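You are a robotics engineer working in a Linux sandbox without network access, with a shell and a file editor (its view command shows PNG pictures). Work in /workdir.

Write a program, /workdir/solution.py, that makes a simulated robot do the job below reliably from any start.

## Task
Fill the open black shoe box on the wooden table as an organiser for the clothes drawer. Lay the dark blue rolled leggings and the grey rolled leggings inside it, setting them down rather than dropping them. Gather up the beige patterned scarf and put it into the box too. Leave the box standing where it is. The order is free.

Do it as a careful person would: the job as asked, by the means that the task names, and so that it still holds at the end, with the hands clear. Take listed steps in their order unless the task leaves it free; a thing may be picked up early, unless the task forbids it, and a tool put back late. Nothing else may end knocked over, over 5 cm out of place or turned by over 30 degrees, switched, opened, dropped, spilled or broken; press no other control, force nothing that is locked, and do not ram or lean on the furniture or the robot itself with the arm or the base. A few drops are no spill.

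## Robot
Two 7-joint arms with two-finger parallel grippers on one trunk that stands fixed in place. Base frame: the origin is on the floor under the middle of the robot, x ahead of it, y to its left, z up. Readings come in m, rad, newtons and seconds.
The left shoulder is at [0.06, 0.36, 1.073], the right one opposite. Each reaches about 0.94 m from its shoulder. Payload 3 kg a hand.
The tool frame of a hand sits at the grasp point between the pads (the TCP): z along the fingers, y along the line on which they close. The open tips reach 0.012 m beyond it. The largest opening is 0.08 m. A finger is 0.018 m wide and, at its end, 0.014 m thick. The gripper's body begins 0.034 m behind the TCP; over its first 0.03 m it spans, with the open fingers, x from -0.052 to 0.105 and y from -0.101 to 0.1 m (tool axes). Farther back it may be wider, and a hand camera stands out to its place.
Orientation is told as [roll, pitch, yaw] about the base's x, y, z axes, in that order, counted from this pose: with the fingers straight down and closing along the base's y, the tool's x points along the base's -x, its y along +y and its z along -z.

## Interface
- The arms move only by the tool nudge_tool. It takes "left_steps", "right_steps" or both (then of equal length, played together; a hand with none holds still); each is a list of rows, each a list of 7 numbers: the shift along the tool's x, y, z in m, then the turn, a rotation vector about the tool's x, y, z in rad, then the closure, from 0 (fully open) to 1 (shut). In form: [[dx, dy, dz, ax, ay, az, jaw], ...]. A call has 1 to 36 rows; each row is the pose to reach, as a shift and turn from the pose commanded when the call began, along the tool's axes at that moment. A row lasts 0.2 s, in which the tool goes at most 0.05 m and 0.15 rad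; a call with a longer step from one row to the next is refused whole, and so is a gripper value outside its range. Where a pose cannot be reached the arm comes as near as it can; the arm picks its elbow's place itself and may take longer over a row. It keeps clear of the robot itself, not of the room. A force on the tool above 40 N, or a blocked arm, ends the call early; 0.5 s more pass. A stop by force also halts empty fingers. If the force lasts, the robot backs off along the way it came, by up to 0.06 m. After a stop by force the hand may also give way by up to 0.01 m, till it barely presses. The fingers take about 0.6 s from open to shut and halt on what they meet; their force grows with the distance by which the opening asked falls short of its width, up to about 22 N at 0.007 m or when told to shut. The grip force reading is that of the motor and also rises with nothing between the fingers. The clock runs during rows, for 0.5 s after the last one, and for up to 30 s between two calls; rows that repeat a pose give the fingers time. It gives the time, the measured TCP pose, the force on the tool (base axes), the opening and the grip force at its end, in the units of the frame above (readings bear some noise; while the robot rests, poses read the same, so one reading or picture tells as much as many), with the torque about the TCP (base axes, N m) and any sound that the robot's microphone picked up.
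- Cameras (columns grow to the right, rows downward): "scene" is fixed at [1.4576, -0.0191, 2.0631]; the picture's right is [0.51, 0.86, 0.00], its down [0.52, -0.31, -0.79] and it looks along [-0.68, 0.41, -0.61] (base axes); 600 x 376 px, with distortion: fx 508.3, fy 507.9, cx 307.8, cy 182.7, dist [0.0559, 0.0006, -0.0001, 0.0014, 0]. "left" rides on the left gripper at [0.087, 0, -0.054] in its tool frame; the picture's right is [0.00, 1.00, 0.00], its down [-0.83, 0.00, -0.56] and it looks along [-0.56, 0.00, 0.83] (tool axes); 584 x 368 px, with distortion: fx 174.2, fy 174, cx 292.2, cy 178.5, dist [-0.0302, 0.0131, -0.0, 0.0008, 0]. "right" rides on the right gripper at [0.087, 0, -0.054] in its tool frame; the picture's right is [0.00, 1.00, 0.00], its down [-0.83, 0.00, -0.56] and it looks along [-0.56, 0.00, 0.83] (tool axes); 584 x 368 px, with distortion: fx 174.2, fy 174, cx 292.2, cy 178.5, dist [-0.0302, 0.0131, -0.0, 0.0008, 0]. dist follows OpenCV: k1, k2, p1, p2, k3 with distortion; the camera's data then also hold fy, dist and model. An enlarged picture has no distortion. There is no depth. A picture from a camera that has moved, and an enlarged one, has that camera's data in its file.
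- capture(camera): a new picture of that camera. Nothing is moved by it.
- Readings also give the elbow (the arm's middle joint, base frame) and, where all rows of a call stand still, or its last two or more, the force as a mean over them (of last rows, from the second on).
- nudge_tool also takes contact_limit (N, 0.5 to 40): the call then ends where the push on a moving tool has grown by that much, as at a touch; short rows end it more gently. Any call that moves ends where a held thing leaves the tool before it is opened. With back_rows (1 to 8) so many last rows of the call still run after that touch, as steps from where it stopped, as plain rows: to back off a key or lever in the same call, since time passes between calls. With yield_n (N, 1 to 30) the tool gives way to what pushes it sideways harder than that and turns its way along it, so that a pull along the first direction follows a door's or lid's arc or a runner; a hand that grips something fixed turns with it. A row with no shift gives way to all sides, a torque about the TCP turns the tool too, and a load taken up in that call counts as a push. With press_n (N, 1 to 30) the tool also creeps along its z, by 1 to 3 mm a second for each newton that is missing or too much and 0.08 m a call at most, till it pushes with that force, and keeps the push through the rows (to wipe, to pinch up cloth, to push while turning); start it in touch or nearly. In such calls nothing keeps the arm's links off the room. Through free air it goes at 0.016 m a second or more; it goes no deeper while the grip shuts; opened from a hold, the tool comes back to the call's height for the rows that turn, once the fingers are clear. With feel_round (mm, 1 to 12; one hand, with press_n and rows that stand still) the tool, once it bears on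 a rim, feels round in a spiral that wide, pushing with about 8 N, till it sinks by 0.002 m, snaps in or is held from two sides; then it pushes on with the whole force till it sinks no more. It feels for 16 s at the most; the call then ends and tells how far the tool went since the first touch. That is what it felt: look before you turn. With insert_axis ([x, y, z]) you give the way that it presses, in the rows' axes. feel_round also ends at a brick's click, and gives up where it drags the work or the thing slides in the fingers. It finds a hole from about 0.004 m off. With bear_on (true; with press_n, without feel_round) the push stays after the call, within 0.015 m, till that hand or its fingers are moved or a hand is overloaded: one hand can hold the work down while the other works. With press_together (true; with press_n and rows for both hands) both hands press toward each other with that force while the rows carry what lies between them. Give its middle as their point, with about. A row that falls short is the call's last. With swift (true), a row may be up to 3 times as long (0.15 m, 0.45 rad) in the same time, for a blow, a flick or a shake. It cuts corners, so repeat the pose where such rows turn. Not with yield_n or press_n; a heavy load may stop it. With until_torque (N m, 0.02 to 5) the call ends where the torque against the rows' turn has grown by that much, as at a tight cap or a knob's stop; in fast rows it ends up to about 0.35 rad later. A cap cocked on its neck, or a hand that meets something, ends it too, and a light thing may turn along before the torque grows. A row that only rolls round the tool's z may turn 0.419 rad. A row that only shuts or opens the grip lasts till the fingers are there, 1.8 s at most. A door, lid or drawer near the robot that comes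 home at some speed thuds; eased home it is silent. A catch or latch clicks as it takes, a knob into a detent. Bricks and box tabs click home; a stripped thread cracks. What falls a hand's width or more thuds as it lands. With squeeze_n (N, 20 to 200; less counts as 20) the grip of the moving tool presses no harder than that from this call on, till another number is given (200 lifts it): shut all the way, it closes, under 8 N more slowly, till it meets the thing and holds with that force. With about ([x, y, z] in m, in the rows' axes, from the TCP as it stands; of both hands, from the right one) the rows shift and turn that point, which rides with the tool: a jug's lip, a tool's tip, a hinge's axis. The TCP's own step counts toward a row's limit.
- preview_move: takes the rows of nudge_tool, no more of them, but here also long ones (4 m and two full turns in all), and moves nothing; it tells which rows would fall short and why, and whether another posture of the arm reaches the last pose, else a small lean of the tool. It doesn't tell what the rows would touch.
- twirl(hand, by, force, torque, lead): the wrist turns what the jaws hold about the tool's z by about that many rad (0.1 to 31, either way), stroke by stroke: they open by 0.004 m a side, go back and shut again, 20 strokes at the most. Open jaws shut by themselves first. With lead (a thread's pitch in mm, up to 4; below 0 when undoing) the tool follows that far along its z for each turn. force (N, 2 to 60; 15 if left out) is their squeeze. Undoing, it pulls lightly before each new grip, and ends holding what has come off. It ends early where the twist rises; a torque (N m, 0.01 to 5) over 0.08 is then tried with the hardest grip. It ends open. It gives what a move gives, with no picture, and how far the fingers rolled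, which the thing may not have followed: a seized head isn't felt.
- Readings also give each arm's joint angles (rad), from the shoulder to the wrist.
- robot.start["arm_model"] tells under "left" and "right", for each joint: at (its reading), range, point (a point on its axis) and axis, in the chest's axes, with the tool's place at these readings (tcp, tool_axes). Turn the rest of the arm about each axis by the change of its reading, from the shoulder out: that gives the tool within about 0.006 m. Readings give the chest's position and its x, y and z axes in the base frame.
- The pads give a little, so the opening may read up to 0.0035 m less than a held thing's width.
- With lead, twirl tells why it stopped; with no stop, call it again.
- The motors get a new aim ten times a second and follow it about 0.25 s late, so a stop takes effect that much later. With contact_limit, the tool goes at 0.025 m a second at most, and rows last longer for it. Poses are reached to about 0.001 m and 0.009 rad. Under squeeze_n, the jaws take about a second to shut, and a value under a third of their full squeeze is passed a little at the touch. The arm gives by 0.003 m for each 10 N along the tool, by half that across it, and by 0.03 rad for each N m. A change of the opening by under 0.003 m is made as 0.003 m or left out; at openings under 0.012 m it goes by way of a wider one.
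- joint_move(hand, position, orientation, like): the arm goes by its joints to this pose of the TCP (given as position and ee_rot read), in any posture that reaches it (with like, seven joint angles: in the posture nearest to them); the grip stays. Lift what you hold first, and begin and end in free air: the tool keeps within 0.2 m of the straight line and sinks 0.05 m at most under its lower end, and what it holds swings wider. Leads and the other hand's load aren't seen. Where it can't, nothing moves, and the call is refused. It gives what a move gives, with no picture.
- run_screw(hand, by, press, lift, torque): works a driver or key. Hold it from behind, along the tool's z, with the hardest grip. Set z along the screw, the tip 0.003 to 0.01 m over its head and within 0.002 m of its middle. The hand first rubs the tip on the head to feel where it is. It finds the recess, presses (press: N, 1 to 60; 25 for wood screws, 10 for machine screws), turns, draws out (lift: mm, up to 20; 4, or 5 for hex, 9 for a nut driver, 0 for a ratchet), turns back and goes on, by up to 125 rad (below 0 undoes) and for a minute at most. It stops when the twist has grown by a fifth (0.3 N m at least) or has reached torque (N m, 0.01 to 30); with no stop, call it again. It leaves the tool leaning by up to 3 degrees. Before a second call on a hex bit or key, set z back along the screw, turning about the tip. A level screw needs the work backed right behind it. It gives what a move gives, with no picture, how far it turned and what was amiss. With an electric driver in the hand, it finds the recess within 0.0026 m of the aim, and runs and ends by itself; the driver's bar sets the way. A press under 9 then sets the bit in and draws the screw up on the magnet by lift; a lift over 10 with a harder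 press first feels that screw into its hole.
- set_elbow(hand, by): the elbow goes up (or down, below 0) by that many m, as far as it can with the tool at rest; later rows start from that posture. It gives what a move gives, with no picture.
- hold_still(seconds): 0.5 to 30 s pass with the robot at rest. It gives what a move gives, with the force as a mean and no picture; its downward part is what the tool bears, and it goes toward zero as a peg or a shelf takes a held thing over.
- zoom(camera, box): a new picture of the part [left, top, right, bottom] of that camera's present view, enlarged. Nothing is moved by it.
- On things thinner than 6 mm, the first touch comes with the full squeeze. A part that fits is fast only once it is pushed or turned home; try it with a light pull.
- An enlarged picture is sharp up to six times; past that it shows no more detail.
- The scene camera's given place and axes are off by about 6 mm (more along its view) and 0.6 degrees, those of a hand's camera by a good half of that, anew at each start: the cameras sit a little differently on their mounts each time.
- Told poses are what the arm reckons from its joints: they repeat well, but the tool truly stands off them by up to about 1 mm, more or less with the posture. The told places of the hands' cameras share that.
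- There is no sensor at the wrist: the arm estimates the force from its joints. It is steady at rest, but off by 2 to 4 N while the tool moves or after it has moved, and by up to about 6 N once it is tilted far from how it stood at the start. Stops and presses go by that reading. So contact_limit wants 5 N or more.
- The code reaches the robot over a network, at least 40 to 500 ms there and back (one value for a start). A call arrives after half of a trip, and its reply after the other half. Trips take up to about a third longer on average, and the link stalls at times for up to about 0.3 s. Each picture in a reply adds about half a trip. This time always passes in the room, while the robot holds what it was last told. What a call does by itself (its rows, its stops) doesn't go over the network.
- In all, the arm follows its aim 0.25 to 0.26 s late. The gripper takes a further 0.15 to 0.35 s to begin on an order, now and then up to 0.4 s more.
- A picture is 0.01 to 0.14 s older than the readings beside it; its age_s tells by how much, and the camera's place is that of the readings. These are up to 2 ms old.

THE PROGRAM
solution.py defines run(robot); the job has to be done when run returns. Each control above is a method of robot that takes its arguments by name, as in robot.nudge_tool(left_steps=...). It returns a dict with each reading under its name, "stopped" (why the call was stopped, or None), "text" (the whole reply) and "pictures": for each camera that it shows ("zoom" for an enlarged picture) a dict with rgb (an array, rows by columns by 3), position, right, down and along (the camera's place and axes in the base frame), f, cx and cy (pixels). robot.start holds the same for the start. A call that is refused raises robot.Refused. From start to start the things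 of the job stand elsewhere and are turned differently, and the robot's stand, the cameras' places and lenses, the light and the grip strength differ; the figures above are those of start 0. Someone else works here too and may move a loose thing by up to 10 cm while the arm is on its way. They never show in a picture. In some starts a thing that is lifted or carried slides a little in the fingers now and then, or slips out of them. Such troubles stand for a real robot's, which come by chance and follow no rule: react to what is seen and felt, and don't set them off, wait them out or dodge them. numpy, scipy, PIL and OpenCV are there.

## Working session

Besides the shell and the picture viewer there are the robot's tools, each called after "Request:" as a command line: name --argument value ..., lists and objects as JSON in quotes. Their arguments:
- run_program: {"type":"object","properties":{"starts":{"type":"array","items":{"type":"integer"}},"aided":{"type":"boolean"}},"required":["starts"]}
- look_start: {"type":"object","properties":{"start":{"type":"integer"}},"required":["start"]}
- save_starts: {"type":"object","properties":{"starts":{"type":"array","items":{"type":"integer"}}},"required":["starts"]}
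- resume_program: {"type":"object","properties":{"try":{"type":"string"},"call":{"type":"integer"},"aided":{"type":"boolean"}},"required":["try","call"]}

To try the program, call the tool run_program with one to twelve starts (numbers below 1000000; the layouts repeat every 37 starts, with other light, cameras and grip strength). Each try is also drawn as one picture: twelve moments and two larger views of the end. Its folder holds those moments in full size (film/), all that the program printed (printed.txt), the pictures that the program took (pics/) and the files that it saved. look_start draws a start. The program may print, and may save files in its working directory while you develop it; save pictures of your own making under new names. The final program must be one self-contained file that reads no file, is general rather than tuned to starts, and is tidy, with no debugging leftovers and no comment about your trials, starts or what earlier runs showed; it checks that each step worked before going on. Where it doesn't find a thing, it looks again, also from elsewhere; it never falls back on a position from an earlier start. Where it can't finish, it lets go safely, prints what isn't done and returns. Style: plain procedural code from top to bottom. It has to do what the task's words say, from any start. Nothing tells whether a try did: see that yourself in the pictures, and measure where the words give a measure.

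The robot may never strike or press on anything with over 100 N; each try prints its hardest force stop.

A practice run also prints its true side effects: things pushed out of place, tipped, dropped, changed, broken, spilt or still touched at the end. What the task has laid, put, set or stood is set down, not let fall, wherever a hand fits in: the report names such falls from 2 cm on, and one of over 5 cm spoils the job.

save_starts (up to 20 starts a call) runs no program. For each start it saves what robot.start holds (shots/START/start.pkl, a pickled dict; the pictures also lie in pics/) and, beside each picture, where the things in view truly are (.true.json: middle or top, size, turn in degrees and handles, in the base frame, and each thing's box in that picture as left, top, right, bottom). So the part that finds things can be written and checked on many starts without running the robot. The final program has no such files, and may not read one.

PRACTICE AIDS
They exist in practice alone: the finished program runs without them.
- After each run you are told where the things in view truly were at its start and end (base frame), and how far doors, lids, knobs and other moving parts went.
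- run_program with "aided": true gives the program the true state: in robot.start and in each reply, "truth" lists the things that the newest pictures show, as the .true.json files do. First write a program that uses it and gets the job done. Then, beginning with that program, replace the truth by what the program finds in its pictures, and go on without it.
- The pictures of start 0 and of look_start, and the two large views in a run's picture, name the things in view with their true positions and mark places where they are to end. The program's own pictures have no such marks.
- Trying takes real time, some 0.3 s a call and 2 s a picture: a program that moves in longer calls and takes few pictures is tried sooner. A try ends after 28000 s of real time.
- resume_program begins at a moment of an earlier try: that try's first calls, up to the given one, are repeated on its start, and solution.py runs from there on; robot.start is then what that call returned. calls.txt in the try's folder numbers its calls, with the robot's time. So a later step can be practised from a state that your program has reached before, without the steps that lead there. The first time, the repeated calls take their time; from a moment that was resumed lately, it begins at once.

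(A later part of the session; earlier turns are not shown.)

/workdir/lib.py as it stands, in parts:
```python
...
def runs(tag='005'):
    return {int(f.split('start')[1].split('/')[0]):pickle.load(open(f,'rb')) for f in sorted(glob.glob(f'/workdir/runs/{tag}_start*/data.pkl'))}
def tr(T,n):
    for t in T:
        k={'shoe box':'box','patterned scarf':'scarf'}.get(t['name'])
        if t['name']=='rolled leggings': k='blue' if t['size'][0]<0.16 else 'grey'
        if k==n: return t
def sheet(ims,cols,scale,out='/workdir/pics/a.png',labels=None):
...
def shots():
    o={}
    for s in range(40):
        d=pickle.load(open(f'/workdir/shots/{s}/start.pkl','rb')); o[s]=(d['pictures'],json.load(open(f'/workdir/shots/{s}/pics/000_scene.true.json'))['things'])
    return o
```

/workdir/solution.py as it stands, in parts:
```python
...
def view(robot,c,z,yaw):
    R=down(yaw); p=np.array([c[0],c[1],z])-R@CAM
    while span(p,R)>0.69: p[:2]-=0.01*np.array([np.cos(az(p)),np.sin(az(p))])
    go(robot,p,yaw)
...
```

```bash
cd /workdir; mkdir -p src; cat > src/a_head.py <<'E'
"""Put two rolled leggings and a scarf into an open shoe box, with the left arm."""
import itertools

import cv2
import numpy as np
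from scipy.ndimage import gaussian_filter1d, maximum_filter
from scipy.optimize import least_squares
from scipy.spatial.transform import Rotation

# The things, in metres. Sizes are half sizes; a place is [x, y, yaw].
TABLE = 0.800
BOX = np.array([0.1555, 0.0955])
WALL = 0.002
BOX_FLOOR = TABLE + 0.004
RIM = TABLE + 0.116
ROLLS = {"grey": np.array([0.088, 0.0295, 0.020]), "blue": np.array([0.072, 0.0285, 0.0195])}

# Colours as [brightness, warmth, greenness] in log units, relative to the table's wood.
COLOUR = {"wood": ([-0.2, 0.08, 0.0], [1.4, 0.24, 0.07]),
          "black": ([-1.5, -0.5, -0.07], [0.8, 0.3, 0.1]),
          "blue": ([-1.4, -1.15, -0.24], [1.1, 0.4, 0.12]),
          "grey": ([-0.42, -0.61, -0.07], [0.65, 0.2, 0.08]),
          "scarf": ([0.55, -0.36, -0.075], [0.85, 0.18, 0.055])}

# The left arm. The hand's attitude is a yaw and a pitch that lifts its camera side.
SHOULDER = np.array([0.06, 0.36, 1.073])
FINGERS_DOWN = np.diag([-1.0, 1.0, -1.0])
CAMERA = np.array([0.087, 0.0, -0.054])
PITCH = np.radians(20)
OPENING = 0.08
UP = np.array([0.0, 0.0, 1.0])
E
cat > src/b_geom.py <<'E'


# ---------------------------------------------------------------- geometry

def turn(yaw, pitch=0.0):
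    return Rotation.from_euler("ZY", [yaw, pitch]).as_matrix()


def tool_axes(yaw, pitch):
    return turn(yaw, pitch) @ FINGERS_DOWN


def wrap(angle, period=2 * np.pi):
    return (angle + period / 2) % period - period / 2


def heading(yaw):
    return np.array([np.cos(yaw), np.sin(yaw)])


def bearing(point):
    return np.arctan2(point[1] - SHOULDER[1], point[0] - SHOULDER[0])


def at_height(xy, z):
    xy = np.asarray(xy, float)[..., :2]
    return np.concatenate([xy, np.full(xy.shape[:-1] + (1,), z)], -1)


def from_place(place, local):
    return place[:2] + np.asarray(local)[..., :2] @ turn(place[2])[:2, :2].T


def to_place(place, points):
    return (np.asarray(points)[..., :2] - place[:2]) @ turn(place[2])[:2, :2]


def corners(place, half):
    return from_place(place, np.array([[1, 1], [-1, 1], [-1, -1], [1, -1]]) * half[:2])


def outside(place, half, points):
    """Distance of points from a rectangle, seen from above; negative inside it."""
    gap = np.abs(to_place(place, points)) - half[:2]
    return np.linalg.norm(np.maximum(gap, 0), axis=-1) + np.minimum(gap.max(-1), 0)


def slab(near, far, count):
    """Points through a block whose faces across z are given as (x0, x1, y0, y1, z)."""
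    layers = []
    for x0, x1, y0, y1, z in np.linspace(near, far, count[2]):
        layers += itertools.product(np.linspace(x0, x1, count[0]), np.linspace(y0, y1, count[1]), [z])
    return np.array(layers)


def finger_points(width):
    """The two fingers in the tool frame, at this opening."""
    y = width / 2
    finger = np.vstack([slab((-0.009, 0.009, y, y + 0.014, 0.012), (-0.01, 0.01, y, y + 0.015, -0.006), (3, 2, 3)),
                        slab((-0.01, 0.01, y + 0.006, y + 0.022, -0.016),
                             (-0.011, 0.011, y + 0.006, y + 0.027, -0.034), (3, 3, 3))])
    return finger, finger * [1, -1, 1]


def roll_surface(half):
    """Points on a flattened roll with rounded ends that lies along x."""
    angle = np.linspace(0, 2 * np.pi, 40, endpoint=False)
    ring = np.stack([np.cos(angle), np.sin(angle)], 1)
    ring = np.sign(ring) * np.abs(ring) ** 0.85
    return np.vstack([np.insert(ring * (half[1:] - thinner), 0, end * (half[0] - shorter), axis=1)
                      for end in (-1, 1) for shorter, thinner in ((0.0, 0.007), (0.003, 0.003), (0.010, 0.001))])
E
cat > src/c_pics.py <<'E'


# ---------------------------------------------------------------- pictures

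def prepare(raw, mount=np.zeros(6), hand=None):
    """A picture with its colour features. hand is (position, axes, opening) if the camera rides on it."""
    pic = {"raw": raw, "hand": hand}
    aim(pic, mount)
    red, green, blue = np.moveaxis(np.log(cv2.GaussianBlur(raw["rgb"].astype(np.float32), (0, 0), 0.7) + 4), 2, 0)
    colour = np.dstack([(red + green + blue) / 3, red - blue, green - (red + blue) / 2])
    wood = colour[(colour[..., 0] > 3.2) & (np.abs(colour[..., 1] - 0.6) < 0.27) & (colour[..., 2] > 0.01)]
    pic["colour"] = colour - (np.median(wood, axis=0) if len(wood) > 2000 else np.float32([4.3, 0.55, 0.06]))
    hidden = np.zeros(red.shape, np.uint8)
    if hand is not None:
        position, axes, width = hand
        body = slab((-0.05, 0.02, -0.1, 0.1, -0.034), (-0.05, 0.026, -0.1, 0.1, -0.07), (2, 9, 2))
        for part in (*finger_points(width), body):
            outline = cv2.convexHull(project(pic, position + part @ axes.T).astype(np.int32))
            cv2.fillConvexPoly(hidden, outline, 1)
            cv2.polylines(hidden, [outline], True, 1, int(raw["f"] * 0.1))
    pic["open"] = 1 - hidden.astype(np.float32)
    return pic


def aim(pic, mount):
    """Set the camera's pose, corrected by how it really sits on its mount (shift, turn)."""
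    raw = pic["raw"]
    axes = np.stack([raw["right"], raw["down"], raw["along"]], 1)
    pic["position"] = raw["position"] + axes @ mount[:3]
    pic["axes"] = axes @ Rotation.from_rotvec(mount[3:]).as_matrix()


def project(pic, points):
    raw = pic["raw"]
    local = (points - pic["position"]) @ pic["axes"]
    x, y = np.moveaxis(local[..., :2] / np.maximum(local[..., 2:], 0.005), -1, 0)
    k1, k2, p1, p2, k3 = raw.get("dist", np.zeros(5))
    r = np.minimum(x * x + y * y, 5.0)
    gain = 1 + r * (k1 + r * (k2 + r * k3))
    return np.stack([raw["cx"] + raw["f"] * (x * gain + 2 * p1 * x * y + p2 * (r + 2 * x * x)),
                     raw["cy"] + raw.get("fy", raw["f"]) * (y * gain + 2 * p2 * x * y + p1 * (r + 2 * y * y))], -1)


def read(image, pixels):
    """Values of an image at a two-dimensional array of pixel places; 0 beyond its border."""
    return cv2.remap(image, np.clip(pixels, -9, 9999).astype(np.float32), None, cv2.INTER_LINEAR)


def plan_view(pic, centre, radius, step, z, yaw=0.0):
    """The level plane at height z as seen from above: its points, their colours, and which are in view."""
    ticks = np.arange(-round(radius / step), round(radius / step) + 1) * step
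    points = from_place(np.array([centre[0], centre[1], yaw]), np.dstack(np.meshgrid(ticks, ticks)))
    pixels = project(pic, at_height(points, z))
    return points, read(pic["colour"], pixels), read(pic["open"], pixels) > 0.99


def likeness(colour, name):
    """How much colours look like the named thing, from 0 to 1."""
    middle, spread = np.float32(COLOUR[name])
    return 1 / (1 + (((colour - middle) / spread) ** 2).sum(-1) ** 3)


def mean_over(image, size):
    return cv2.blur(image.astype(np.float32), tuple(int(s) // 2 * 2 + 1 for s in size), borderType=cv2.BORDER_CONSTANT)


def best_places(maps, count):
    """The best separate peaks of (score, points, yaw) maps, as (score, place)."""
    peaks = []
    for score, points, yaw in maps:
        where = np.argwhere((score == maximum_filter(score, 9)) & (score > 0.5 * score.max()) & (score > 0))
        peaks += [(float(score[r, c]), np.append(points[r, c], yaw)) for r, c in where]
    kept = []
    for score, place in sorted(peaks, key=lambda peak: -peak[0]):
        if all(np.linalg.norm(place[:2] - other[:2]) > 0.04 or abs(wrap(place[2] - other[2], np.pi)) > 0.5
               for _, other in kept):
            kept.append((score, place))
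        if len(kept) == count:
            break
    return kept


def find_edges(pic, image, pixels, normals, reach):
    """Where, within reach pixels along each normal, the image rises most steeply; and by how much."""
    steps = np.arange(-reach - 3, reach + 3.1, 0.5)
    line = pixels[:, None] + steps[:, None] * normals[:, None]
    across = normals[:, None, ::-1] * [1, -1]
    profile = np.mean([read(image, line + side * across) for side in range(-4, 5, 2)], axis=0)
    rise = gaussian_filter1d(profile, 2.0, axis=1, order=1, mode="nearest")[:, 6:-6] * 8
    best = (rise * (1 - 0.3 * (steps[6:-6] / reach) ** 2)).argmax(1)
    visible = read(pic["open"], line).min(1) > 0.99
    return pixels + steps[6:-6][best, None] * normals, np.where(visible, rise[np.arange(len(best)), best], np.nan)
E
cat > src/d_box.py <<'E'


# ---------------------------------------------------------------- finding the box

def box_candidates(pic, centre, radius, yaws, step=0.003):
    """Places where all sides of the rim show as a dark edge round a brown inside."""
    long, short = np.round((BOX - WALL / 2) / step).astype(int)
    maps = []
    for yaw in yaws:
        points, colour, seen = plan_view(pic, centre, radius + 0.17, step, RIM, yaw)
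        red = colour[..., 0] + colour[..., 1] / 2
        sides = []
        for axis, offset, length in ((0, short, 2 * long), (1, long, 2 * short)):
            size = (length, 1) if axis == 0 else (1, length)
            smooth = mean_over(red, (7, 1) if axis == 0 else (1, 7))
            for sign in (-1, 1):
                rise = np.clip(np.roll(smooth, sign, axis) - smooth, 0, 0.15) / 0.15
                rise = maximum_filter(rise * (seen & np.roll(seen, sign, axis)), (3, 1) if axis == 0 else (1, 3))
                sides.append(np.roll(mean_over(rise, size), -sign * offset, axis))
        brown = mean_over((colour[..., 1] > -0.12) & (colour[..., 0] < 0.1) & seen, (2 * long, 2 * short))
        score = np.prod(np.array(sides) + 0.15, axis=0) ** 0.25 * np.minimum(brown + 0.5, 1.3)
        maps.append((score * (np.linalg.norm(points - centre[:2], axis=-1) <= radius), points, yaw))
    return best_places(maps, 6)


def rim_samples():
    """Points on the rim's inner edge in the box's frame, their inward directions and side numbers."""
    inner = corners(np.zeros(3), BOX - WALL)
    points, inward, side = [], [], []
    for k in range(4):
        start, end = inner[k], inner[(k + 1) % 4]
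        along = (end - start) / np.linalg.norm(end - start)
        for share in np.linspace(0.06, 0.94, 24):
            points.append(start + share * (end - start))
            inward.append([-along[1], along[0]])
            side.append(k)
    return np.array(points), np.array(inward), np.array(side)


def rim_edges(pic, place, reach):
    """The rim as found near a place: box points, their pixels, pixel normals, sides, and which are in view."""
    local, inward, side = rim_samples()
    pixels, ahead, within = (project(pic, at_height(from_place(place, local + 0.001 * d), RIM))
                             for d in (0, inward[:, ::-1] * [1, -1], inward))
    normals = (ahead - pixels)[:, ::-1] * [1, -1]
    normals *= (np.sign(((within - pixels) * normals).sum(1)) / np.linalg.norm(normals, axis=1))[:, None]
    scale = pic["raw"]["f"] / np.linalg.norm(pic["position"] - at_height(place, RIM))
    red = pic["colour"][..., 0] + pic["colour"][..., 1] / 2
    found, rise = find_edges(pic, red, pixels, normals, max(2.0, reach * scale))
    good = np.nan_to_num(rise) > 0.04
    return {"local": local[good], "found": found[good], "normals": normals[good], "side": side[good],
            "scale": scale, "visible": np.isfinite(rise).sum()}


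def rim_misses(pic, place, edges, shrink):
    """How far, in mm, the rim drawn at a place lies from the found edges."""
    local = edges["local"] * (1 - shrink / BOX)
    pixels = project(pic, at_height(from_place(place, local), RIM))
    return ((pixels - edges["found"]) * edges["normals"]).sum(1) / edges["scale"] * 1000


def fit_box(pic, place):
    """Refine the box's place on its rim. Gives the place and the share of the visible rim that agrees."""
    values = np.append(place, 0.0)
    for reach in (0.008, 0.004, 0.0025):
        edges = rim_edges(pic, values[:3], reach)
        if len(edges["side"]) < 15:
            return place, 0.0
        start = values.copy()
        values = least_squares(lambda v: np.concatenate([rim_misses(pic, v[:3], edges, v[3]),
                                                         (v[:3] - start[:3]) * [30, 30, 5], [v[3] * 1000]]),
                               start, loss="cauchy", f_scale=0.7, x_scale=[0.001, 0.001, 0.01, 0.001]).x
    close = np.abs(rim_misses(pic, values[:3], edges, values[3])) < max(1.2, 600 / edges["scale"])
    sides_seen = (np.bincount(edges["side"][close], minlength=4) >= 5).sum()
    return values[:3], close.sum() / edges["visible"] if sides_seen >= 3 else 0.0


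def fit_mount(pics, place):
    """How the hand camera sits on its mount, from views of the box's rim at different yaws."""
    values = np.concatenate([place, np.zeros(7)])
    edges = [rim_edges(pic, fit_box(pic, place)[0], 0.003) for pic in pics]

    def misses(v):
        for pic in pics:
            aim(pic, v[4:])
        return np.concatenate([rim_misses(pic, v[:3], found, v[3]) for pic, found in zip(pics, edges)]
                              + [v[3:] / [0.002, 0.003, 0.003, 0.003, 0.004, 0.004, 0.004]])

    for loss in ("linear", "soft_l1"):
        values = least_squares(misses, values, loss=loss, f_scale=0.5, x_scale=0.001).x
    return values[4:], values[:3], np.median(np.abs(misses(values)))
E
cat > build.sh <<'E'
cat src/[a-y]_*.py > sol.py
E
sh build.sh; cat > t3.py <<'E'
from lib import *; from sol import *; import time
def P(e,mount=np.zeros(6)):
    c,T,cmd=e
    return prepare(c,mount,None if cmd is None else (cmd[0],tool_axes(cmd[1],cmd[2]),0.08))
def err(pl,t): return np.round([*(pl[:2]-t['centre'][:2])*1000,np.degrees(wrap(pl[2]-np.radians(t['yaw']),np.pi))],1)
if __name__=='__main__':
  M={}
  for s,d in runs().items():
    t=tr(d['box0'][1],'box'); pic=P(d['box0']); t0=time.time()
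    cs=box_candidates(pic,pic['position'],0.45,np.radians(np.arange(0,180,3)))
    print(s,'%.1fs'%(time.time()-t0),[(round(sc,2),round(fit_box(pic,p)[1],2)) for sc,p in cs[:4]],err(cs[0][1],t))
    pl=fit_box(pic,cs[0][1])[0]; ps=[P(d['box0_z']),P(d['box1_z'])]
    f=[fit_box(p,pl) for p in ps]
    m,pl,q=fit_mount(ps,pl); M[s]=m
    print('    ',[(err(a,t),round(b,2)) for a,b in f],'=>',err(pl,t),np.round(m*1000,1),round(q,2))
    print('        raw after',[(err(a,t),round(b,2)) for a,b in [fit_box(P(d[n],m),pl) for n in ['box0','box1']]])
  pickle.dump(M,open('mounts.pkl','wb'))
E
python3 t3.py | sed 's/np.float64//g; s/array//g'
```

```text
41 2.0s [(0.88, (0.65)), (0.74, (0.36)), (0.7, (0.53)), (0.65, (0.59))] [ 4.8 -4.3 -1. ]
     [(([ 4.2, -4.1,  0.6]), (0.83)), (([-2.7, -4.6,  0.5]), (0.75))] => [ 0.  -1.3  0.6] [ 4.9  0.6  1.5 -0.4 -0.2 -0.1] 0.25
        raw after [(([ 1.6, -1.7,  0.4]), (0.66)), (([ 1.3, -1.5,  0.6]), (0.77))]
48 1.9s [(0.72, (0.48)), (0.7, (0.43)), (0.65, (0.57)), (0.64, (0.61))] [ 28.  -36.2   1. ]
     [(([ 31.3, -32.4,   0.3]), (0.77)), (([ 32.3, -38. ,   0.3]), (0.36))] => [ 29.  -35.9   0.2] [-0.1 -3.5 -1.7  0.5  0.3  0.1] 0.63
        raw after [(([ 28.5, -33.3,   0.3]), (0.52)), (([ 23.2, -42.5,   0.5]), 0.0)]
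49 1.8s [(0.69, (0.51)), (0.63, (0.49)), (0.61, (0.49)), (0.57, (0.53))] [-62.4  14.   88. ]
     [(([-62.2,  22.1,  89.7]), 0.0), (([-61.6,  15.6,  89.8]), (0.72))] => [-64.7  18.2  89.8] [ 0.8 -3.2  0.7  2.8  0.5  0.2] 0.26
        raw after [(([-66.2,  11.6,  89.7]), (0.5)), (([-62.6,  23.5,  89.8]), (0.66))]
50 1.7s [(0.64, (0.25)), (0.61, (0.33)), (0.6, (0.29)), (0.58, (0.26))] [-160.8 -180.4  -83. ]
     [(([-154.6, -183.4,  -81. ]), 0.0), (([-157.5, -189. ,  -84.4]), 0.0)] => [-162.1 -190.3  -82. ] [ 1.4 21.  -0.6 63.4 -1.7 -0.6] 1.34
        raw after [(([-162.6, -187.4,  -79.3]), (0.27)), (([-169.3, -190.4,  -83.4]), (0.27))]
52 1.7s [(0.9, (0.57)), (0.74, (0.49)), (0.69, (0.59)), (0.66, (0.58))] [-5.  -6.6  0. ]
     [(([-2. , -2.5,  0.1]), (0.96)), (([-3.1,  2.4,  0.2]), (0.97))] => [-0.1  0.7  0.2] [ 0.4  3.   3.8  0.7 -0.4 -0.1] 0.2
        raw after [(([ 0.7, -0.1,  0.5]), (0.57)), (([-0.3,  0.6,  0.3]), (0.6))]
56 1.8s [(0.62, (0.81)), (0.61, (0.6)), (0.61, (0.74)), (0.59, 0.0)] [ 34.4 -16.4   0. ]
     [(([ 26.1, -12.6,   0.1]), (0.81)), (([ 38.7, -14. ,   0.2]), (0.6))] => [ 31.8 -19.8   0.1] [-6.9  1.2 -3.8 10.9 -4.2 -0.3] 0.22
        raw after [(([ 39.5, -23.2,   0.6]), (0.82)), (([ 32.7, -20.1,   0.1]), 0.0)]
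57 1.7s [(0.77, (0.6)), (0.69, (0.67)), (0.69, (0.57)), (0.64, (0.56))] [ 14. -84.  89.]
     [(([ 17.9, -82.1,  89.8]), (0.7)), (([ 19.1, -84.8,  89.9]), (0.53))] => [ 17.2 -84.7  89.9] [-1.  -1.1 -9.7 -1.6  2.3  0.4] 0.18
        raw after [(([ 16.6, -85.7,  90. ]), (0.65)), (([ 17.9, -84.6,  90. ]), (0.55))]
59 1.7s [(0.69, (0.53)), (0.63, (0.47)), (0.6, (0.45)), (0.59, (0.42))] [-58.8 -26.1   2. ]
     [(([-54.4, -28.2,  -0.1]), (0.66)), (([-55.5, -21.9,   0.1]), 0.0)] => [-51.5 -24.4   0.2] [ 0.3  5.1 -0.7  0.3 -0.1 -0.2] 0.47
        raw after [(([-54.4, -23.8,  -0.6]), (0.58)), (([-53. , -19. ,  -0.1]), 0.0)]
62 1.8s [(0.64, 0.0), (0.64, (0.51)), (0.62, (0.47)), (0.61, (0.27))] [ 3.8 -8.4  0. ]
     [(([ 5.5, -3.8, -0. ]), (0.69)), (([-2.2, -6.5, -0. ]), (0.72))] => [ 0.5 -1.3 -0. ] [ 6.2  1.  -1.8  3.5 -1.2 -0.5] 0.25
        raw after [(([-1.3, -2. , -0.1]), 0.0), (([-0.4, -1.7, -0.2]), (0.52))]
65 1.7s [(0.74, (0.59)), (0.66, (0.59)), (0.6, (0.44)), (0.59, (0.43))] [16.1 17.2 -2. ]
     [(([11.2, 13.6, -0.3]), (0.74)), (([16. , 11.8, -0.3]), (0.61))] => [12.5 10.6 -0.4] [-3.1 -2.7 -0.2 -2.9  0.1  0.3] 0.27
        raw after [(([16.9, 15.5,  0.1]), (0.58)), (([12.5, 11.2, -0.5]), (0.41))]
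70 1.8s [(0.68, (0.43)), (0.61, 0.0), (0.56, (0.35)), (0.53, (0.46))] [-68.7 -11.7   2. ]
     [(([-64.3, -15.2,   5. ]), (0.55)), (([-58.4, -10.9,   4.4]), (0.43))] => [-58.2 -16.    4.7] [ -0.4   1.8   2.4  -0.9 -11.1  -0.6] 0.84
        raw after [(([-57.8, -14.3,   3.6]), (0.41)), (([-59.5,  -8.5,   0.8]), (0.47))]
74 1.7s [(0.6, (0.5)), (0.58, (0.36)), (0.55, 0.0), (0.55, (0.39))] [ -8.6 -58.9  -3. ]
     [(([ -2.8, -57.3,  -1.7]), (0.54)), (([ -5.7, -61.4,  -3. ]), (0.45))] => [ -7.8 -58.7  -2.2] [-3.8 -0.1 -3.8  6.9 15.1  0.7] 0.94
        raw after [(([ -9.4, -59.8,  -1. ]), (0.51)), (([ -4. , -56.5,  -3.6]), (0.41))]
```

```bash
cd /workdir; cat > t4.py <<'E'
from t3 import *
ims=[];lab=[]
R=runs()
for s in [48,50,56,74]:
    d=R[s]; t=tr(d['box0'][1],'box')
    for n in ['scene','box0','box1_z']:
        pic=P(d[n]); pts,col,seen=plan_view(pic,t['centre'],0.2,0.0015,RIM,np.radians(t['yaw']))
        col=col[40:-40]
        ims.append(np.hstack([np.clip(170+col[...,0]*110,0,255),np.clip(128+col[...,1]*300,0,255)]).astype('u1')); lab.append(f'{s} {n}')
sheet(ims,3,1,labels=lab)
E
python3 t4.py
```

```text
(no output)
```

View /workdir/pics/a.png

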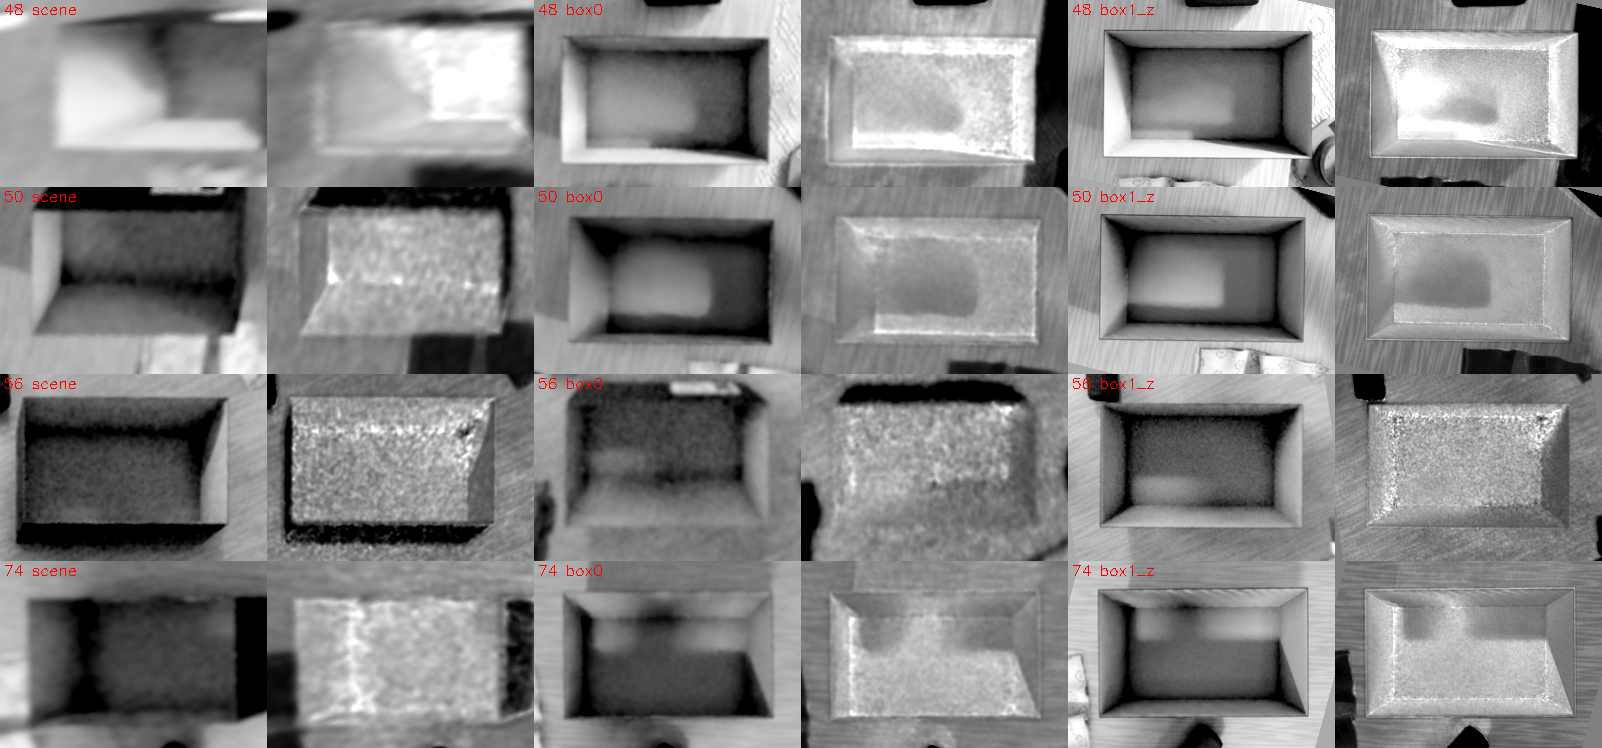

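```bash
cd /workdir; python3 - <<'E'
import re
p='src/c_pics.py'; s=open(p).read()
s=s[:s.index('def find_edges')]+'''def find_edges(pic, image, pixels, normals, reach, dark_line=False):
    """Where, within reach pixels along each normal, the image rises most steeply or dips to a dark line.

    Gives the pixels and the strength of each find, which is NaN where the place is out of view."""
    steps = np.arange(-int(reach) - 5, int(reach) + 5.1, 0.5)
    line = pixels[:, None] + steps[:, None] * normals[:, None]
    across = normals[:, None, ::-1] * [1, -1]
    profile = np.mean([read(image, line + side * across) for side in range(-6, 7, 2)], axis=0)
    profile = gaussian_filter1d(profile, 1.0, axis=1, mode="nearest")
    before, here, after = profile[:, 5:-15], profile[:, 10:-10], profile[:, 15:-5]
    if dark_line:
        strength = np.minimum(before + after - 2 * here, 4 * (after - here))
    else:
        strength = profile[:, 13:-7] - profile[:, 7:-13]
    steps = steps[10:-10]
    best = (strength * (1 - 0.3 * (steps / reach) ** 2)).argmax(1)
    visible = read(pic["open"], line).min(1) > 0.99
    return pixels + steps[best, None] * normals, np.where(visible, strength[np.arange(len(best)), best], np.nan)
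'''
open(p,'w').write(s)
p='src/d_box.py'; s=open(p).read()
a=s.index('def box_candidates'); b=s.index('def rim_samples')
s=s[:a]+'''def box_candidates(pic, centre, radius, step=0.004):
    """Places where all four sides of the rim show as edges round a dim, deep brown inside."""
    long, short = np.round((BOX - WALL / 2) / step).astype(int)
    maps = []
    for yaw in np.radians(np.arange(0, 180, 3)):
        points, colour, seen = plan_view(pic, centre, radius + 0.17, step, RIM, yaw)
        sides = []
        for axis, offset, length in ((0, short, 2 * long), (1, long, 2 * short)):
            along, across = (1, -1)[axis], (-1, 1)[axis]
            bright, warm = (mean_over(colour[..., k], (9, 1)[::along]) for k in (0, 1))
            band = mean_over(warm, (3, 1)[::across])
            before, after = np.roll(bright, 1, axis), np.roll(bright, -1, axis)
            edge = np.minimum(np.maximum(np.abs(after - before), 2 * (np.minimum(before, after) - bright)) / 0.2, 1)
            for sign in (-1, 1):
                warmer = np.clip((np.roll(band, 2 * sign, axis) - np.roll(band, -2 * sign, axis)) / 0.06, -1, 1)
                fits = np.where(seen, (edge + warmer) / 2, 0.2)
                sides.append(np.roll(mean_over(fits, (length, 1)[::along]), -sign * offset, axis))
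        brown = mean_over((colour[..., 1] > 0) & (colour[..., 0] < 0) & seen, (2 * long, 2 * short))
        score = np.prod(np.maximum(sides, 0) + 0.15, axis=0) ** 0.25 * np.minimum(brown + 0.4, 1)
        maps.append((score * (np.linalg.norm(points - centre[:2], axis=-1) <= radius), points, yaw))
    return best_places(maps, 4)


'''+s[b:]
s=s.replace("corners(np.zeros(3), BOX - WALL)","corners(np.zeros(3), BOX - WALL / 2)").replace("on the rim's inner edge in","along the rim in").replace("max(2.0, reach * scale))","max(2.0, reach * scale), dark_line=True)").replace("(rise) > 0.04","(rise) > 0.08")
open(p,'w').write(s)
E
sh build.sh; python3 t3.py | sed 's/np.float64//g; s/array//g; s/[()]//g'
```

```text
Traceback (most recent call last):
  File "/workdir/t3.py", line 10, in <module>
    cs=box_candidates(pic,pic['position'],0.45,np.radians(np.arange(0,180,3)))
  File "/workdir/sol.py", line 209, in box_candidates
    long, short = np.round((BOX - WALL / 2) / step).astype(int)
                           ~~~~~~~~~~~~~~~~~^~~~~~
ValueError: operands could not be broadcast together with shapes (2,) (60,) 
```

```bash
cd /workdir; sed -i 's/,np.radians(np.arange(0,180,3)))/)/' t3.py; python3 t3.py | sed 's/np.float64//g; s/array//g; s/[()]//g'
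```

```text
41 1.0s [0.91, 0.57, 0.76, 0.0, 0.69, 0.0, 0.69, 0.0] [-13.5 -36.9  -1. ]
     [[-20.3, -29.8,   0.5], 0.65, [-30.7, -34.6,   0.3], 0.58] => [-28.1 -27.3   0.4] [ 7.6 -1.   0.6  0.6  1.   0.2] 0.35
        raw after [[-31.7, -31.5,  -0.3], 0.57, [-29.1, -29.8,   0.5], 0.55]
48 0.9s [1.05, 0.52, 0.85, 0.0, 0.77, 0.44, 0.76, 0.0] [ 9.6 -2.2  1. ]
     [[10.3, -5.4,  0.4], 0.83, [6.1, 2.8, 0.5], 0.56] => [11.1 -0.2  0.5] [1.1 8.  4.7 8.4 3.2 0.4] 0.22
        raw after [[13.2,  0.1,  0.4], 0.53, [ 1.3, -8.2,  0.5], 0.59]
49 0.9s [0.79, 0.51, 0.64, 0.45, 0.63, 0.0, 0.62, 0.0] [ 8.7 -5.8  1. ]
     [[15.3, -8.3, -0.4], 0.7, [10.6, -2.3, -0.3], 0.0] => [16.1 -1.3 -0.4] [ 3.1  6.9 -5.2  1.3  0.8 -0.1] 0.11
        raw after [[17.9, -2. ,  0. ], 0.0, [15.5,  5.7, -0.3], 0.0]
50 0.9s [0.89, 0.0, 0.7, 0.0, 0.64, 0.0, 0.63, 0.0] [-4.6 -5.5  1. ]
     [[-3.8, -2.8,  0.8], 0.96, [-2.5,  2.1,  0.9], 0.97] => [-1.  -0.6  0.9] [-1.   3.6 -1.4  0.5 -0.  -0. ] 0.09
        raw after [[ 1.7, -1.7,  3. ], 0.0, [-0.5, -0.6,  0.8], 0.54]
52 0.9s [0.87, 0.45, 0.73, 0.0, 0.69, 0.0, 0.67, 0.0] [  0.2 -22.8  -3. ]
     [[ 14.4, -18.2,   0.1], 0.76, [ 17.1, -17.5,   0.1], 0.65] => [ 16.3 -19.2   0. ] [-1.1  0.6  0.1  0.7 -1.7 -0.3] 0.35
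        raw after [[ 20.2, -18. ,   0. ], 0.51, [ 18.1, -18.1,   0.3], 0.0]
56 0.9s [0.56, 0.0, 0.56, 0.0, 0.56, 0.0, 0.56, 0.0] [-123.7  -16.7   -6. ]
     [[-123.7,  -16.7,   -6. ], 0.0, [-123.7,  -16.7,   -6. ], 0.0] => [-124.3  -16.    -4.8] [ 0. -0. -0.  0. -0. -0.] 0.0
        raw after [[-124.3,  -16. ,   -4.8], 0.0, [-124.3,  -16. ,   -4.8], 0.0]
57 0.9s [0.93, 0.0, 0.76, 0.0, 0.76, 0.0, 0.71, 0.0] [ -3.3 -12.2  -4. ]
     [[ -5.9, -12. ,  -0. ], 0.0, [ 1.1, -2.4,  0. ], 0.75] => [  3.4 -10.4  -0.1] [ -0.1   7.2   1.    0.  -12.   -0.5] 0.25
        raw after [[ -0.8, -20.5,  -0.5], 0.33, [  1.4, -11.2,  -0.1], 0.52]
59 0.9s [0.82, 0.5, 0.7, 0.46, 0.66, 0.41, 0.62, 0.0] [-41.8 -22.7  -1. ]
     [[-52.7, -27.6,  -0.1], 0.61, [-52. , -17. ,  -0.4], 0.0] => [-46.7 -23.4  -0.2] [-1.1  4.9  4.1 -4.4 -0.8 -0.3] 0.33
        raw after [[-48.6, -22.3,  -0.5], 0.53, [-46.7, -22.5,  -0.4], 0.41]
62 0.9s [0.85, 0.0, 0.78, 0.32, 0.74, 0.0, 0.66, 0.42] [-27.3 -11.2   0. ]
     [[-30.6, -13.2,   0.2], 0.0, [-42.3,  -7.9,   0.8], 0.0] => [-34.9  -5.2   0.5] [ 3.2  5.   0.8  0.1 10.3  0.1] 0.35
        raw after [[-39.4,  -3.4,   0.7], 0.0, [-39. ,  -9.7,   1.1], 0.0]
65 0.9s [0.83, 0.36, 0.71, 0.55, 0.7, 0.0, 0.62, 0.32] [-47.4 -29.5   4. ]
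     [[-41.4, -36.3,  -0.4], 0.8, [-42.1, -43.5,  -0.4], 0.0] => [-45.1 -39.9  -0.3] [ 2.1 -4.2 -0.3  1.9 -3.3 -0.4] 0.18
        raw after [[-42.3, -43.7,  -0.4], 0.39, [-35.2, -27.8,  -1.7], 0.54]
70 0.9s [0.93, 0.41, 0.76, 0.46, 0.67, 0.0, 0.66, 0.0] [-33.2 -27.3  -1. ]
     [[-40.1, -30.5,   0.3], 0.56, [-44.5, -34.7,   0.6], 0.5] => [-44.9 -30.8   0.4] [ 4.2  0.1 -2.3  5.4 -0.9 -0.3] 0.29
        raw after [[-46. , -34. ,  -0.3], 0.46, [-45. , -31. ,   0.6], 0.0]
74 0.9s [0.79, 0.0, 0.7, 0.0, 0.68, 0.0, 0.66, 0.21] [-4.8  1.5  0. ]
     [[-2. ,  1.3, -0.4], 0.99, [-0.4,  4. , -0.5], 0.94] => [ 0.3  1.3 -0.5] [-1.5  1.1  3.2  0.4 -1.1 -0.3] 0.16
        raw after [[ 2.7,  6.5, -0.3], 0.0, [ 0.5, -0.1, -0.2], 0.53]
```

```bash
cd /workdir; cat > t4.py <<'E'
from t3 import *
ims=[];lab=[]
R=runs()
for s in [41,59,65,70]:
    d=R[s]; t=tr(d['box0'][1],'box')
    pic=P(d['box0']); cs=box_candidates(pic,pic['position'],0.45)
    im=cv2.resize((pic['raw']['rgb']*(0.5+0.5*pic['open'][...,None])).astype('u1'),None,fx=3,fy=3,interpolation=cv2.INTER_CUBIC)
    for pl,col in [(cs[0][1],(255,0,0)),(np.array([*t['centre'][:2],np.radians(t['yaw'])]),(0,255,0))]:
        q=(project(pic,at_height(corners(pl,BOX),RIM))*3+1).astype('i4'); cv2.polylines(im,[q],True,col,1)
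    c=q.mean(0).astype(int); ims.append(im[max(0,c[1]-260):c[1]+260,c[0]-200:c[0]+200])
sheet(ims,4,1)
E
python3 t4.py
```

```text
(no output)
```

View /workdir/pics/a.png

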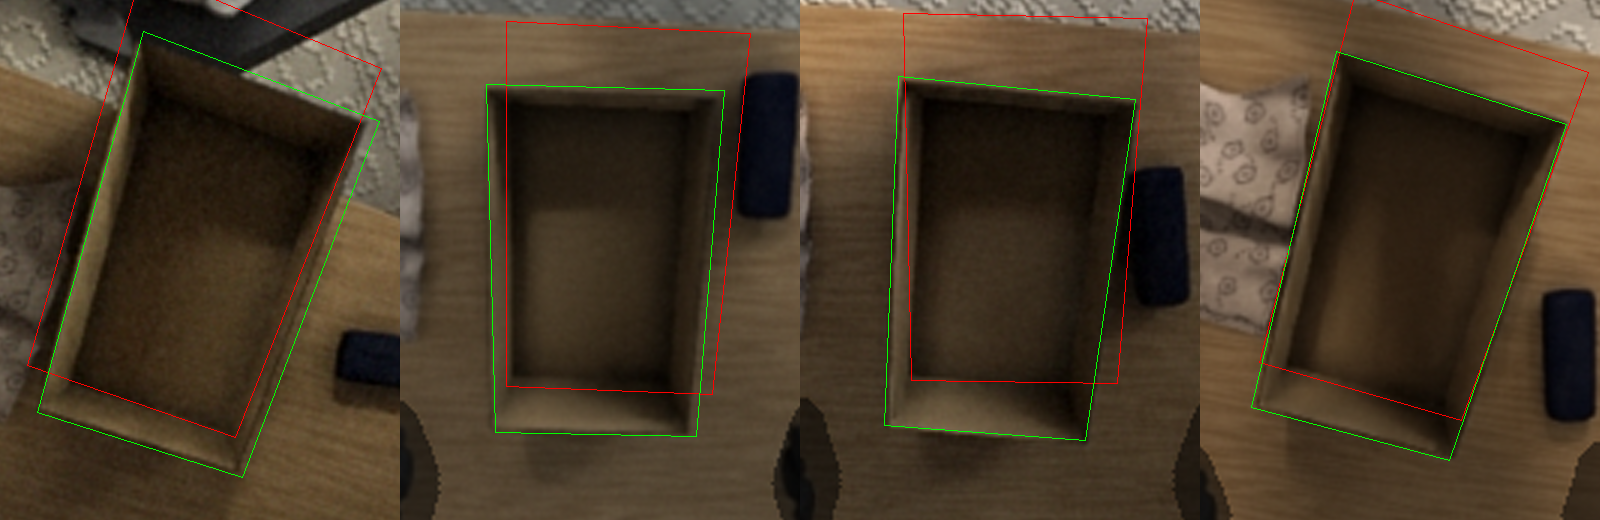

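```bash
cd /workdir; python3 - <<'E'
p='src/d_box.py'; s=open(p).read()
a=s.index('def box_candidates'); b=s.index('def rim_samples')
s=s[:a]+'''def box_candidates(pic, centre, radius, yaws, step):
    """Places where all four walls show an edge at the rim and a dark foot, round a deep brown inside."""
    long, short = np.round((BOX - WALL / 2) / step).astype(int)
    maps = []
    for yaw in yaws:
        points, colour, seen = plan_view(pic, centre, radius + 0.17, step, RIM, yaw)
        _, low, low_seen = plan_view(pic, centre, radius + 0.17, step, TABLE + 0.012, yaw)
        shade = mean_over(low[..., 0], (0.07 / step, 0.07 / step)) - low[..., 0]
        foot = np.where(low_seen, np.clip(shade / 0.25, -1, 1), 0.2)
        sides = []
        for axis, offset, length in ((0, short, 2 * long), (1, long, 2 * short)):
            order = (1, -1)[axis]
            bright, warm = (mean_over(colour[..., k], (9, 1)[::order]) for k in (0, 1))
            before, after = np.roll(bright, 1, axis), np.roll(bright, -1, axis)
            edge = np.minimum(np.maximum(np.abs(after - before), 2 * (np.minimum(before, after) - bright)) / 0.2, 1)
            band = mean_over(warm, (1, 3)[::order])
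            for sign in (-1, 1):
                warmer = np.clip((np.roll(band, 2 * sign, axis) - np.roll(band, -2 * sign, axis)) / 0.06, -1, 1)
                fits = np.where(seen, edge + warmer / 2, 0.3) + foot
                sides.append(np.roll(mean_over(fits / 2.5, (length, 1)[::order]), -sign * offset, axis))
        brown = mean_over((colour[..., 1] > 0) & seen, (2 * long, 2 * short))
        score = np.prod(np.maximum(sides, 0) + 0.15, axis=0) ** 0.25 * np.minimum(brown + 0.5, 1)
        maps.append((score * (np.linalg.norm(points - centre[:2], axis=-1) <= radius), points, yaw))
    return best_places(maps, 3)


'''+s[b:]
open(p,'w').write(s)
E
sh build.sh; cat > t4.py <<'E'
from t3 import *
M={}
for s,d in runs().items():
    t=tr(d['box0'][1],'box'); pic=P(d['box0'])
    cs=box_candidates(pic,pic['position'],0.45,np.radians(np.arange(0,180,3)),0.004)
    pl=cs[0][1]; ps=[P(d['box0_z']),P(d['box1_z'])]
    c2=[box_candidates(p,pl,0.08,pl[2]+np.radians(np.arange(-9,9.1,1)),0.0015) for p in ps]
    f=[fit_box(p,c[0][1]) for p,c in zip(ps,c2)]
    m,pl,q=fit_mount(ps,f[1][0]); M[s]=m
    print(s,[round(sc,2) for sc,p in cs],err(cs[0][1],t),[[round(sc,2) for sc,p in c] for c in c2])
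    print('    ',[(err(a,t),round(b,2)) for a,b in f],'=>',err(pl,t),np.round(m*1000,1),round(q,2))
pickle.dump(M,open('mounts.pkl','wb'))
o=[]
for s,(p,T) in shots().items():
    t=tr(T,'box'); cs=box_candidates(prepare(p['scene']),np.array([0.35,0.75]),0.5,np.radians(np.arange(0,180,3)),0.004)
    e=err(cs[0][1],t); o.append(f"{s}:{cs[0][0]:.2f}/{cs[1][0]:.2f} {np.hypot(*e[:2]):.0f} {e[2]:.0f}")
print(' | '.join(o))
E
python3 t4.py | sed 's/np.float64//g; s/array//g; s/[()]//g'
```

```text
41 [0.66, 0.59, 0.55] [ -2.9 -33.9  -7. ] [[0.61, 0.53, 0.53], [0.6, 0.53, 0.45]]
     [[-15.9,  12.5,   1. ], 0.52, [-1.7, -3.8,  0.4], 0.71] => [ 0.3 -0.8  0.5] [ 5.3  1.  -1.3 -0.5 -0.8 -0.2] 0.25
48 [0.8, 0.62, 0.59] [ 9.6 -2.2  1. ] [[0.86, 0.58, 0.52], [0.86, 0.66, 0.55]]
     [[10.3, -5.3,  0.4], 0.83, [-5.6, -6.7,  0.5], 0.98] => [ 0.6 -7.6  0.4] [2.7 7.4 3.8 7.7 1.5 0.3] 0.23
49 [0.7, 0.5, 0.5] [-9.6  2.4  1. ] [[0.68, 0.56, 0.49], [0.63, 0.57, 0.52]]
     [[-23.1,   9.9,  -0.3], 0.67, [ 1.2,  2.2, -0.2], 0.99] => [ 0.1 -0.4 -0.3] [-1.3  3.1 -4.7  4.9 -3.6 -0.4] 0.11
50 [0.75, 0.56, 0.53] [-3.7  0.   1. ] [[0.81, 0.57, 0.54], [0.96, 0.67, 0.65]]
     [[-3.8, -2.8,  0.9], 0.96, [-2.5,  2.1,  0.9], 0.97] => [-0.8 -0.6  0.9] [-0.7  3.6 -1.6  0.4 -0.6 -0.2] 0.1
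52 [0.76, 0.55, 0.55] [-12.7  -8.7   0. ] [[0.82, 0.49, 0.45], [0.85, 0.6, 0.56]]
     [[-1.8, -2.2,  0.1], 0.97, [-3. ,  2.6,  0.2], 0.95] => [-0.1  0.4  0.2] [-0.   4.   3.2  3.1 -0.  -0. ] 0.07
56 [0.51, 0.5, 0.47] [-13.2  -4.6  -6. ] [[0.69, 0.48, 0.43], [0.56, 0.5, 0.49]]
     [[-3.2, -3.1,  0.1], 0.77, [ 0.4, -1.6,  0.3], 0.61] => [ 0.4 -1.2  0.3] [ 0.8  3.1 -9.5  5.  -3.4 -0.8] 0.16
57 [0.81, 0.58, 0.55] [ -6.  -10.2  -1. ] [[0.84, 0.53, 0.48], [0.89, 0.5, 0.48]]
     [[ 2.3,  1. , -0. ], 0.99, [ 1.3, -2.3,  0.1], 0.74] => [ 0.5 -0.1  0. ] [ 2.4 -0.7 -1.2  2.3 -3.6 -0.4] 0.25
59 [0.59, 0.54, 0.48] [ 6.3  8.4 -1. ] [[0.68, 0.47, 0.46], [0.62, 0.43, 0.41]]
     [[ 4.8, -1.7, -0.8], 0.91, [-14.9, -21.5,  -0.6], 0.49] => [-17.3 -23.3  -0.6] [ 0.1  0.7 -7.1 -0.9  0.8  0.2] 0.18
62 [0.57, 0.56, 0.54] [-28.3 -25.9   6. ] [[0.59, 0.45, 0.44], [0.74, 0.5, 0.48]]
     [[ 6. , -3.4, -0.1], 0.7, [-1.9, -6.5, -0. ], 0.73] => [ 0.7 -1.5 -0. ] [ 5.7  2.3 -1.9  6.7 -0.8 -0.5] 0.26
65 [0.68, 0.58, 0.55] [-5.8  5.6 -2. ] [[0.76, 0.46, 0.41], [0.85, 0.69, 0.55]]
     [[ 1.7,  4.5, -0.2], 0.9, [ 4.4,  0.6, -0.2], 0.85] => [ 1.2  1.2 -0.2] [-1.5 -3.1  0.1 -0.7 -0.5  0.1] 0.18
70 [0.72, 0.6, 0.5] [-5.1 -0.2  2. ] [[0.78, 0.53, 0.46], [0.93, 0.59, 0.58]]
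     [[-3.4,  0.9,  0.5], 0.91, [0.5, 3.8, 0.5], 0.97] => [0.1 0.7 0.5] [-2.1  1.8 -1.7 -0.3 -1.8 -0.3] 0.18
74 [0.73, 0.53, 0.51] [-2.   4.4  0. ] [[0.92, 0.5, 0.5], [0.86, 0.53, 0.52]]
     [[-1.9,  1.3, -0.4], 0.99, [-0.4,  4. , -0.5], 0.94] => [ 0.4  1.2 -0.4] [-1.6  1.1  3.3  0.4 -1.  -0.2] 0.16
0:0.81/0.54 24 0 | 1:0.67/0.49 19 0 | 2:0.71/0.57 10 2 | 3:0.69/0.51 5 2 | 4:0.86/0.60 48 -1 | 5:0.86/0.53 16 -2 | 6:0.69/0.49 11 1 | 7:0.55/0.50 9 0 | 8:0.61/0.50 12 -4 | 9:0.84/0.58 56 -2 | 10:0.77/0.62 23 0 | 11:0.70/0.68 4 1 | 12:0.85/0.48 12 -2 | 13:0.83/0.62 15 -2 | 14:0.95/0.52 13 1 | 15:0.71/0.67 29 0 | 16:0.61/0.57 22 -1 | 17:0.97/0.53 17 1 | 18:0.88/0.54 15 1 | 19:0.81/0.54 29 0 | 20:0.61/0.57 24 -1 | 21:0.94/0.56 6 -4 | 22:0.93/0.63 8 -1 | 23:1.04/0.56 23 0 | 24:0.63/0.61 21 -1 | 25:0.71/0.57 70 0 | 26:0.83/0.64 11 2 | 27:0.69/0.58 15 0 | 28:0.72/0.53 33 1 | 29:0.91/0.54 23 1 | 30:0.69/0.53 22 -1 | 31:0.61/0.45 81 -2 | 32:0.83/0.66 8 0 | 33:0.42/0.33 11 -1 | 34:0.78/0.60 20 -3 | 35:0.69/0.56 32 -1 | 36:0.67/0.47 26 -2 | 37:0.49/0.42 4 0 | 38:0.55/0.53 19 0 | 39:0.72/0.59 15 -4
```

```bash
cd /workdir; cat > t5.py <<'E'
from t3 import *
R=runs(); M=pickle.load(open('mounts.pkl','rb')); ims=[];lab=[]
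for s,n in [(41,'box0_z'),(41,'box1_z'),(56,'box1_z'),(62,'box0_z'),(57,'box1_z'),(59,'box1_z')]:
    d=R[s]; t=tr(d['box0'][1],'box'); pic=P(d[n]); pl=np.array([*t['centre'][:2],np.radians(t['yaw'])]); C=corners(pl,BOX-0.001)
    for k in range(4):
        a,b=C[k],C[(k+1)%4]; u=(b-a)/np.linalg.norm(b-a); nn=np.array([-u[1],u[0]])
        pts=a+np.linspace(0,1,200)[None,:,None]*(b-a)+np.arange(-0.018,0.018,0.0005)[:,None,None]*nn
        col=read(pic['colour'],project(pic,at_height(pts,RIM)))
        ims.append(np.hstack([np.clip(170+col[...,0]*110,0,255),np.clip(128+col[...,1]*300,0,255)]).astype('u1')); lab.append(f'{s}')
sheet(ims,4,1,labels=lab)
E
python3 t5.py
```

```text
(no output)
```

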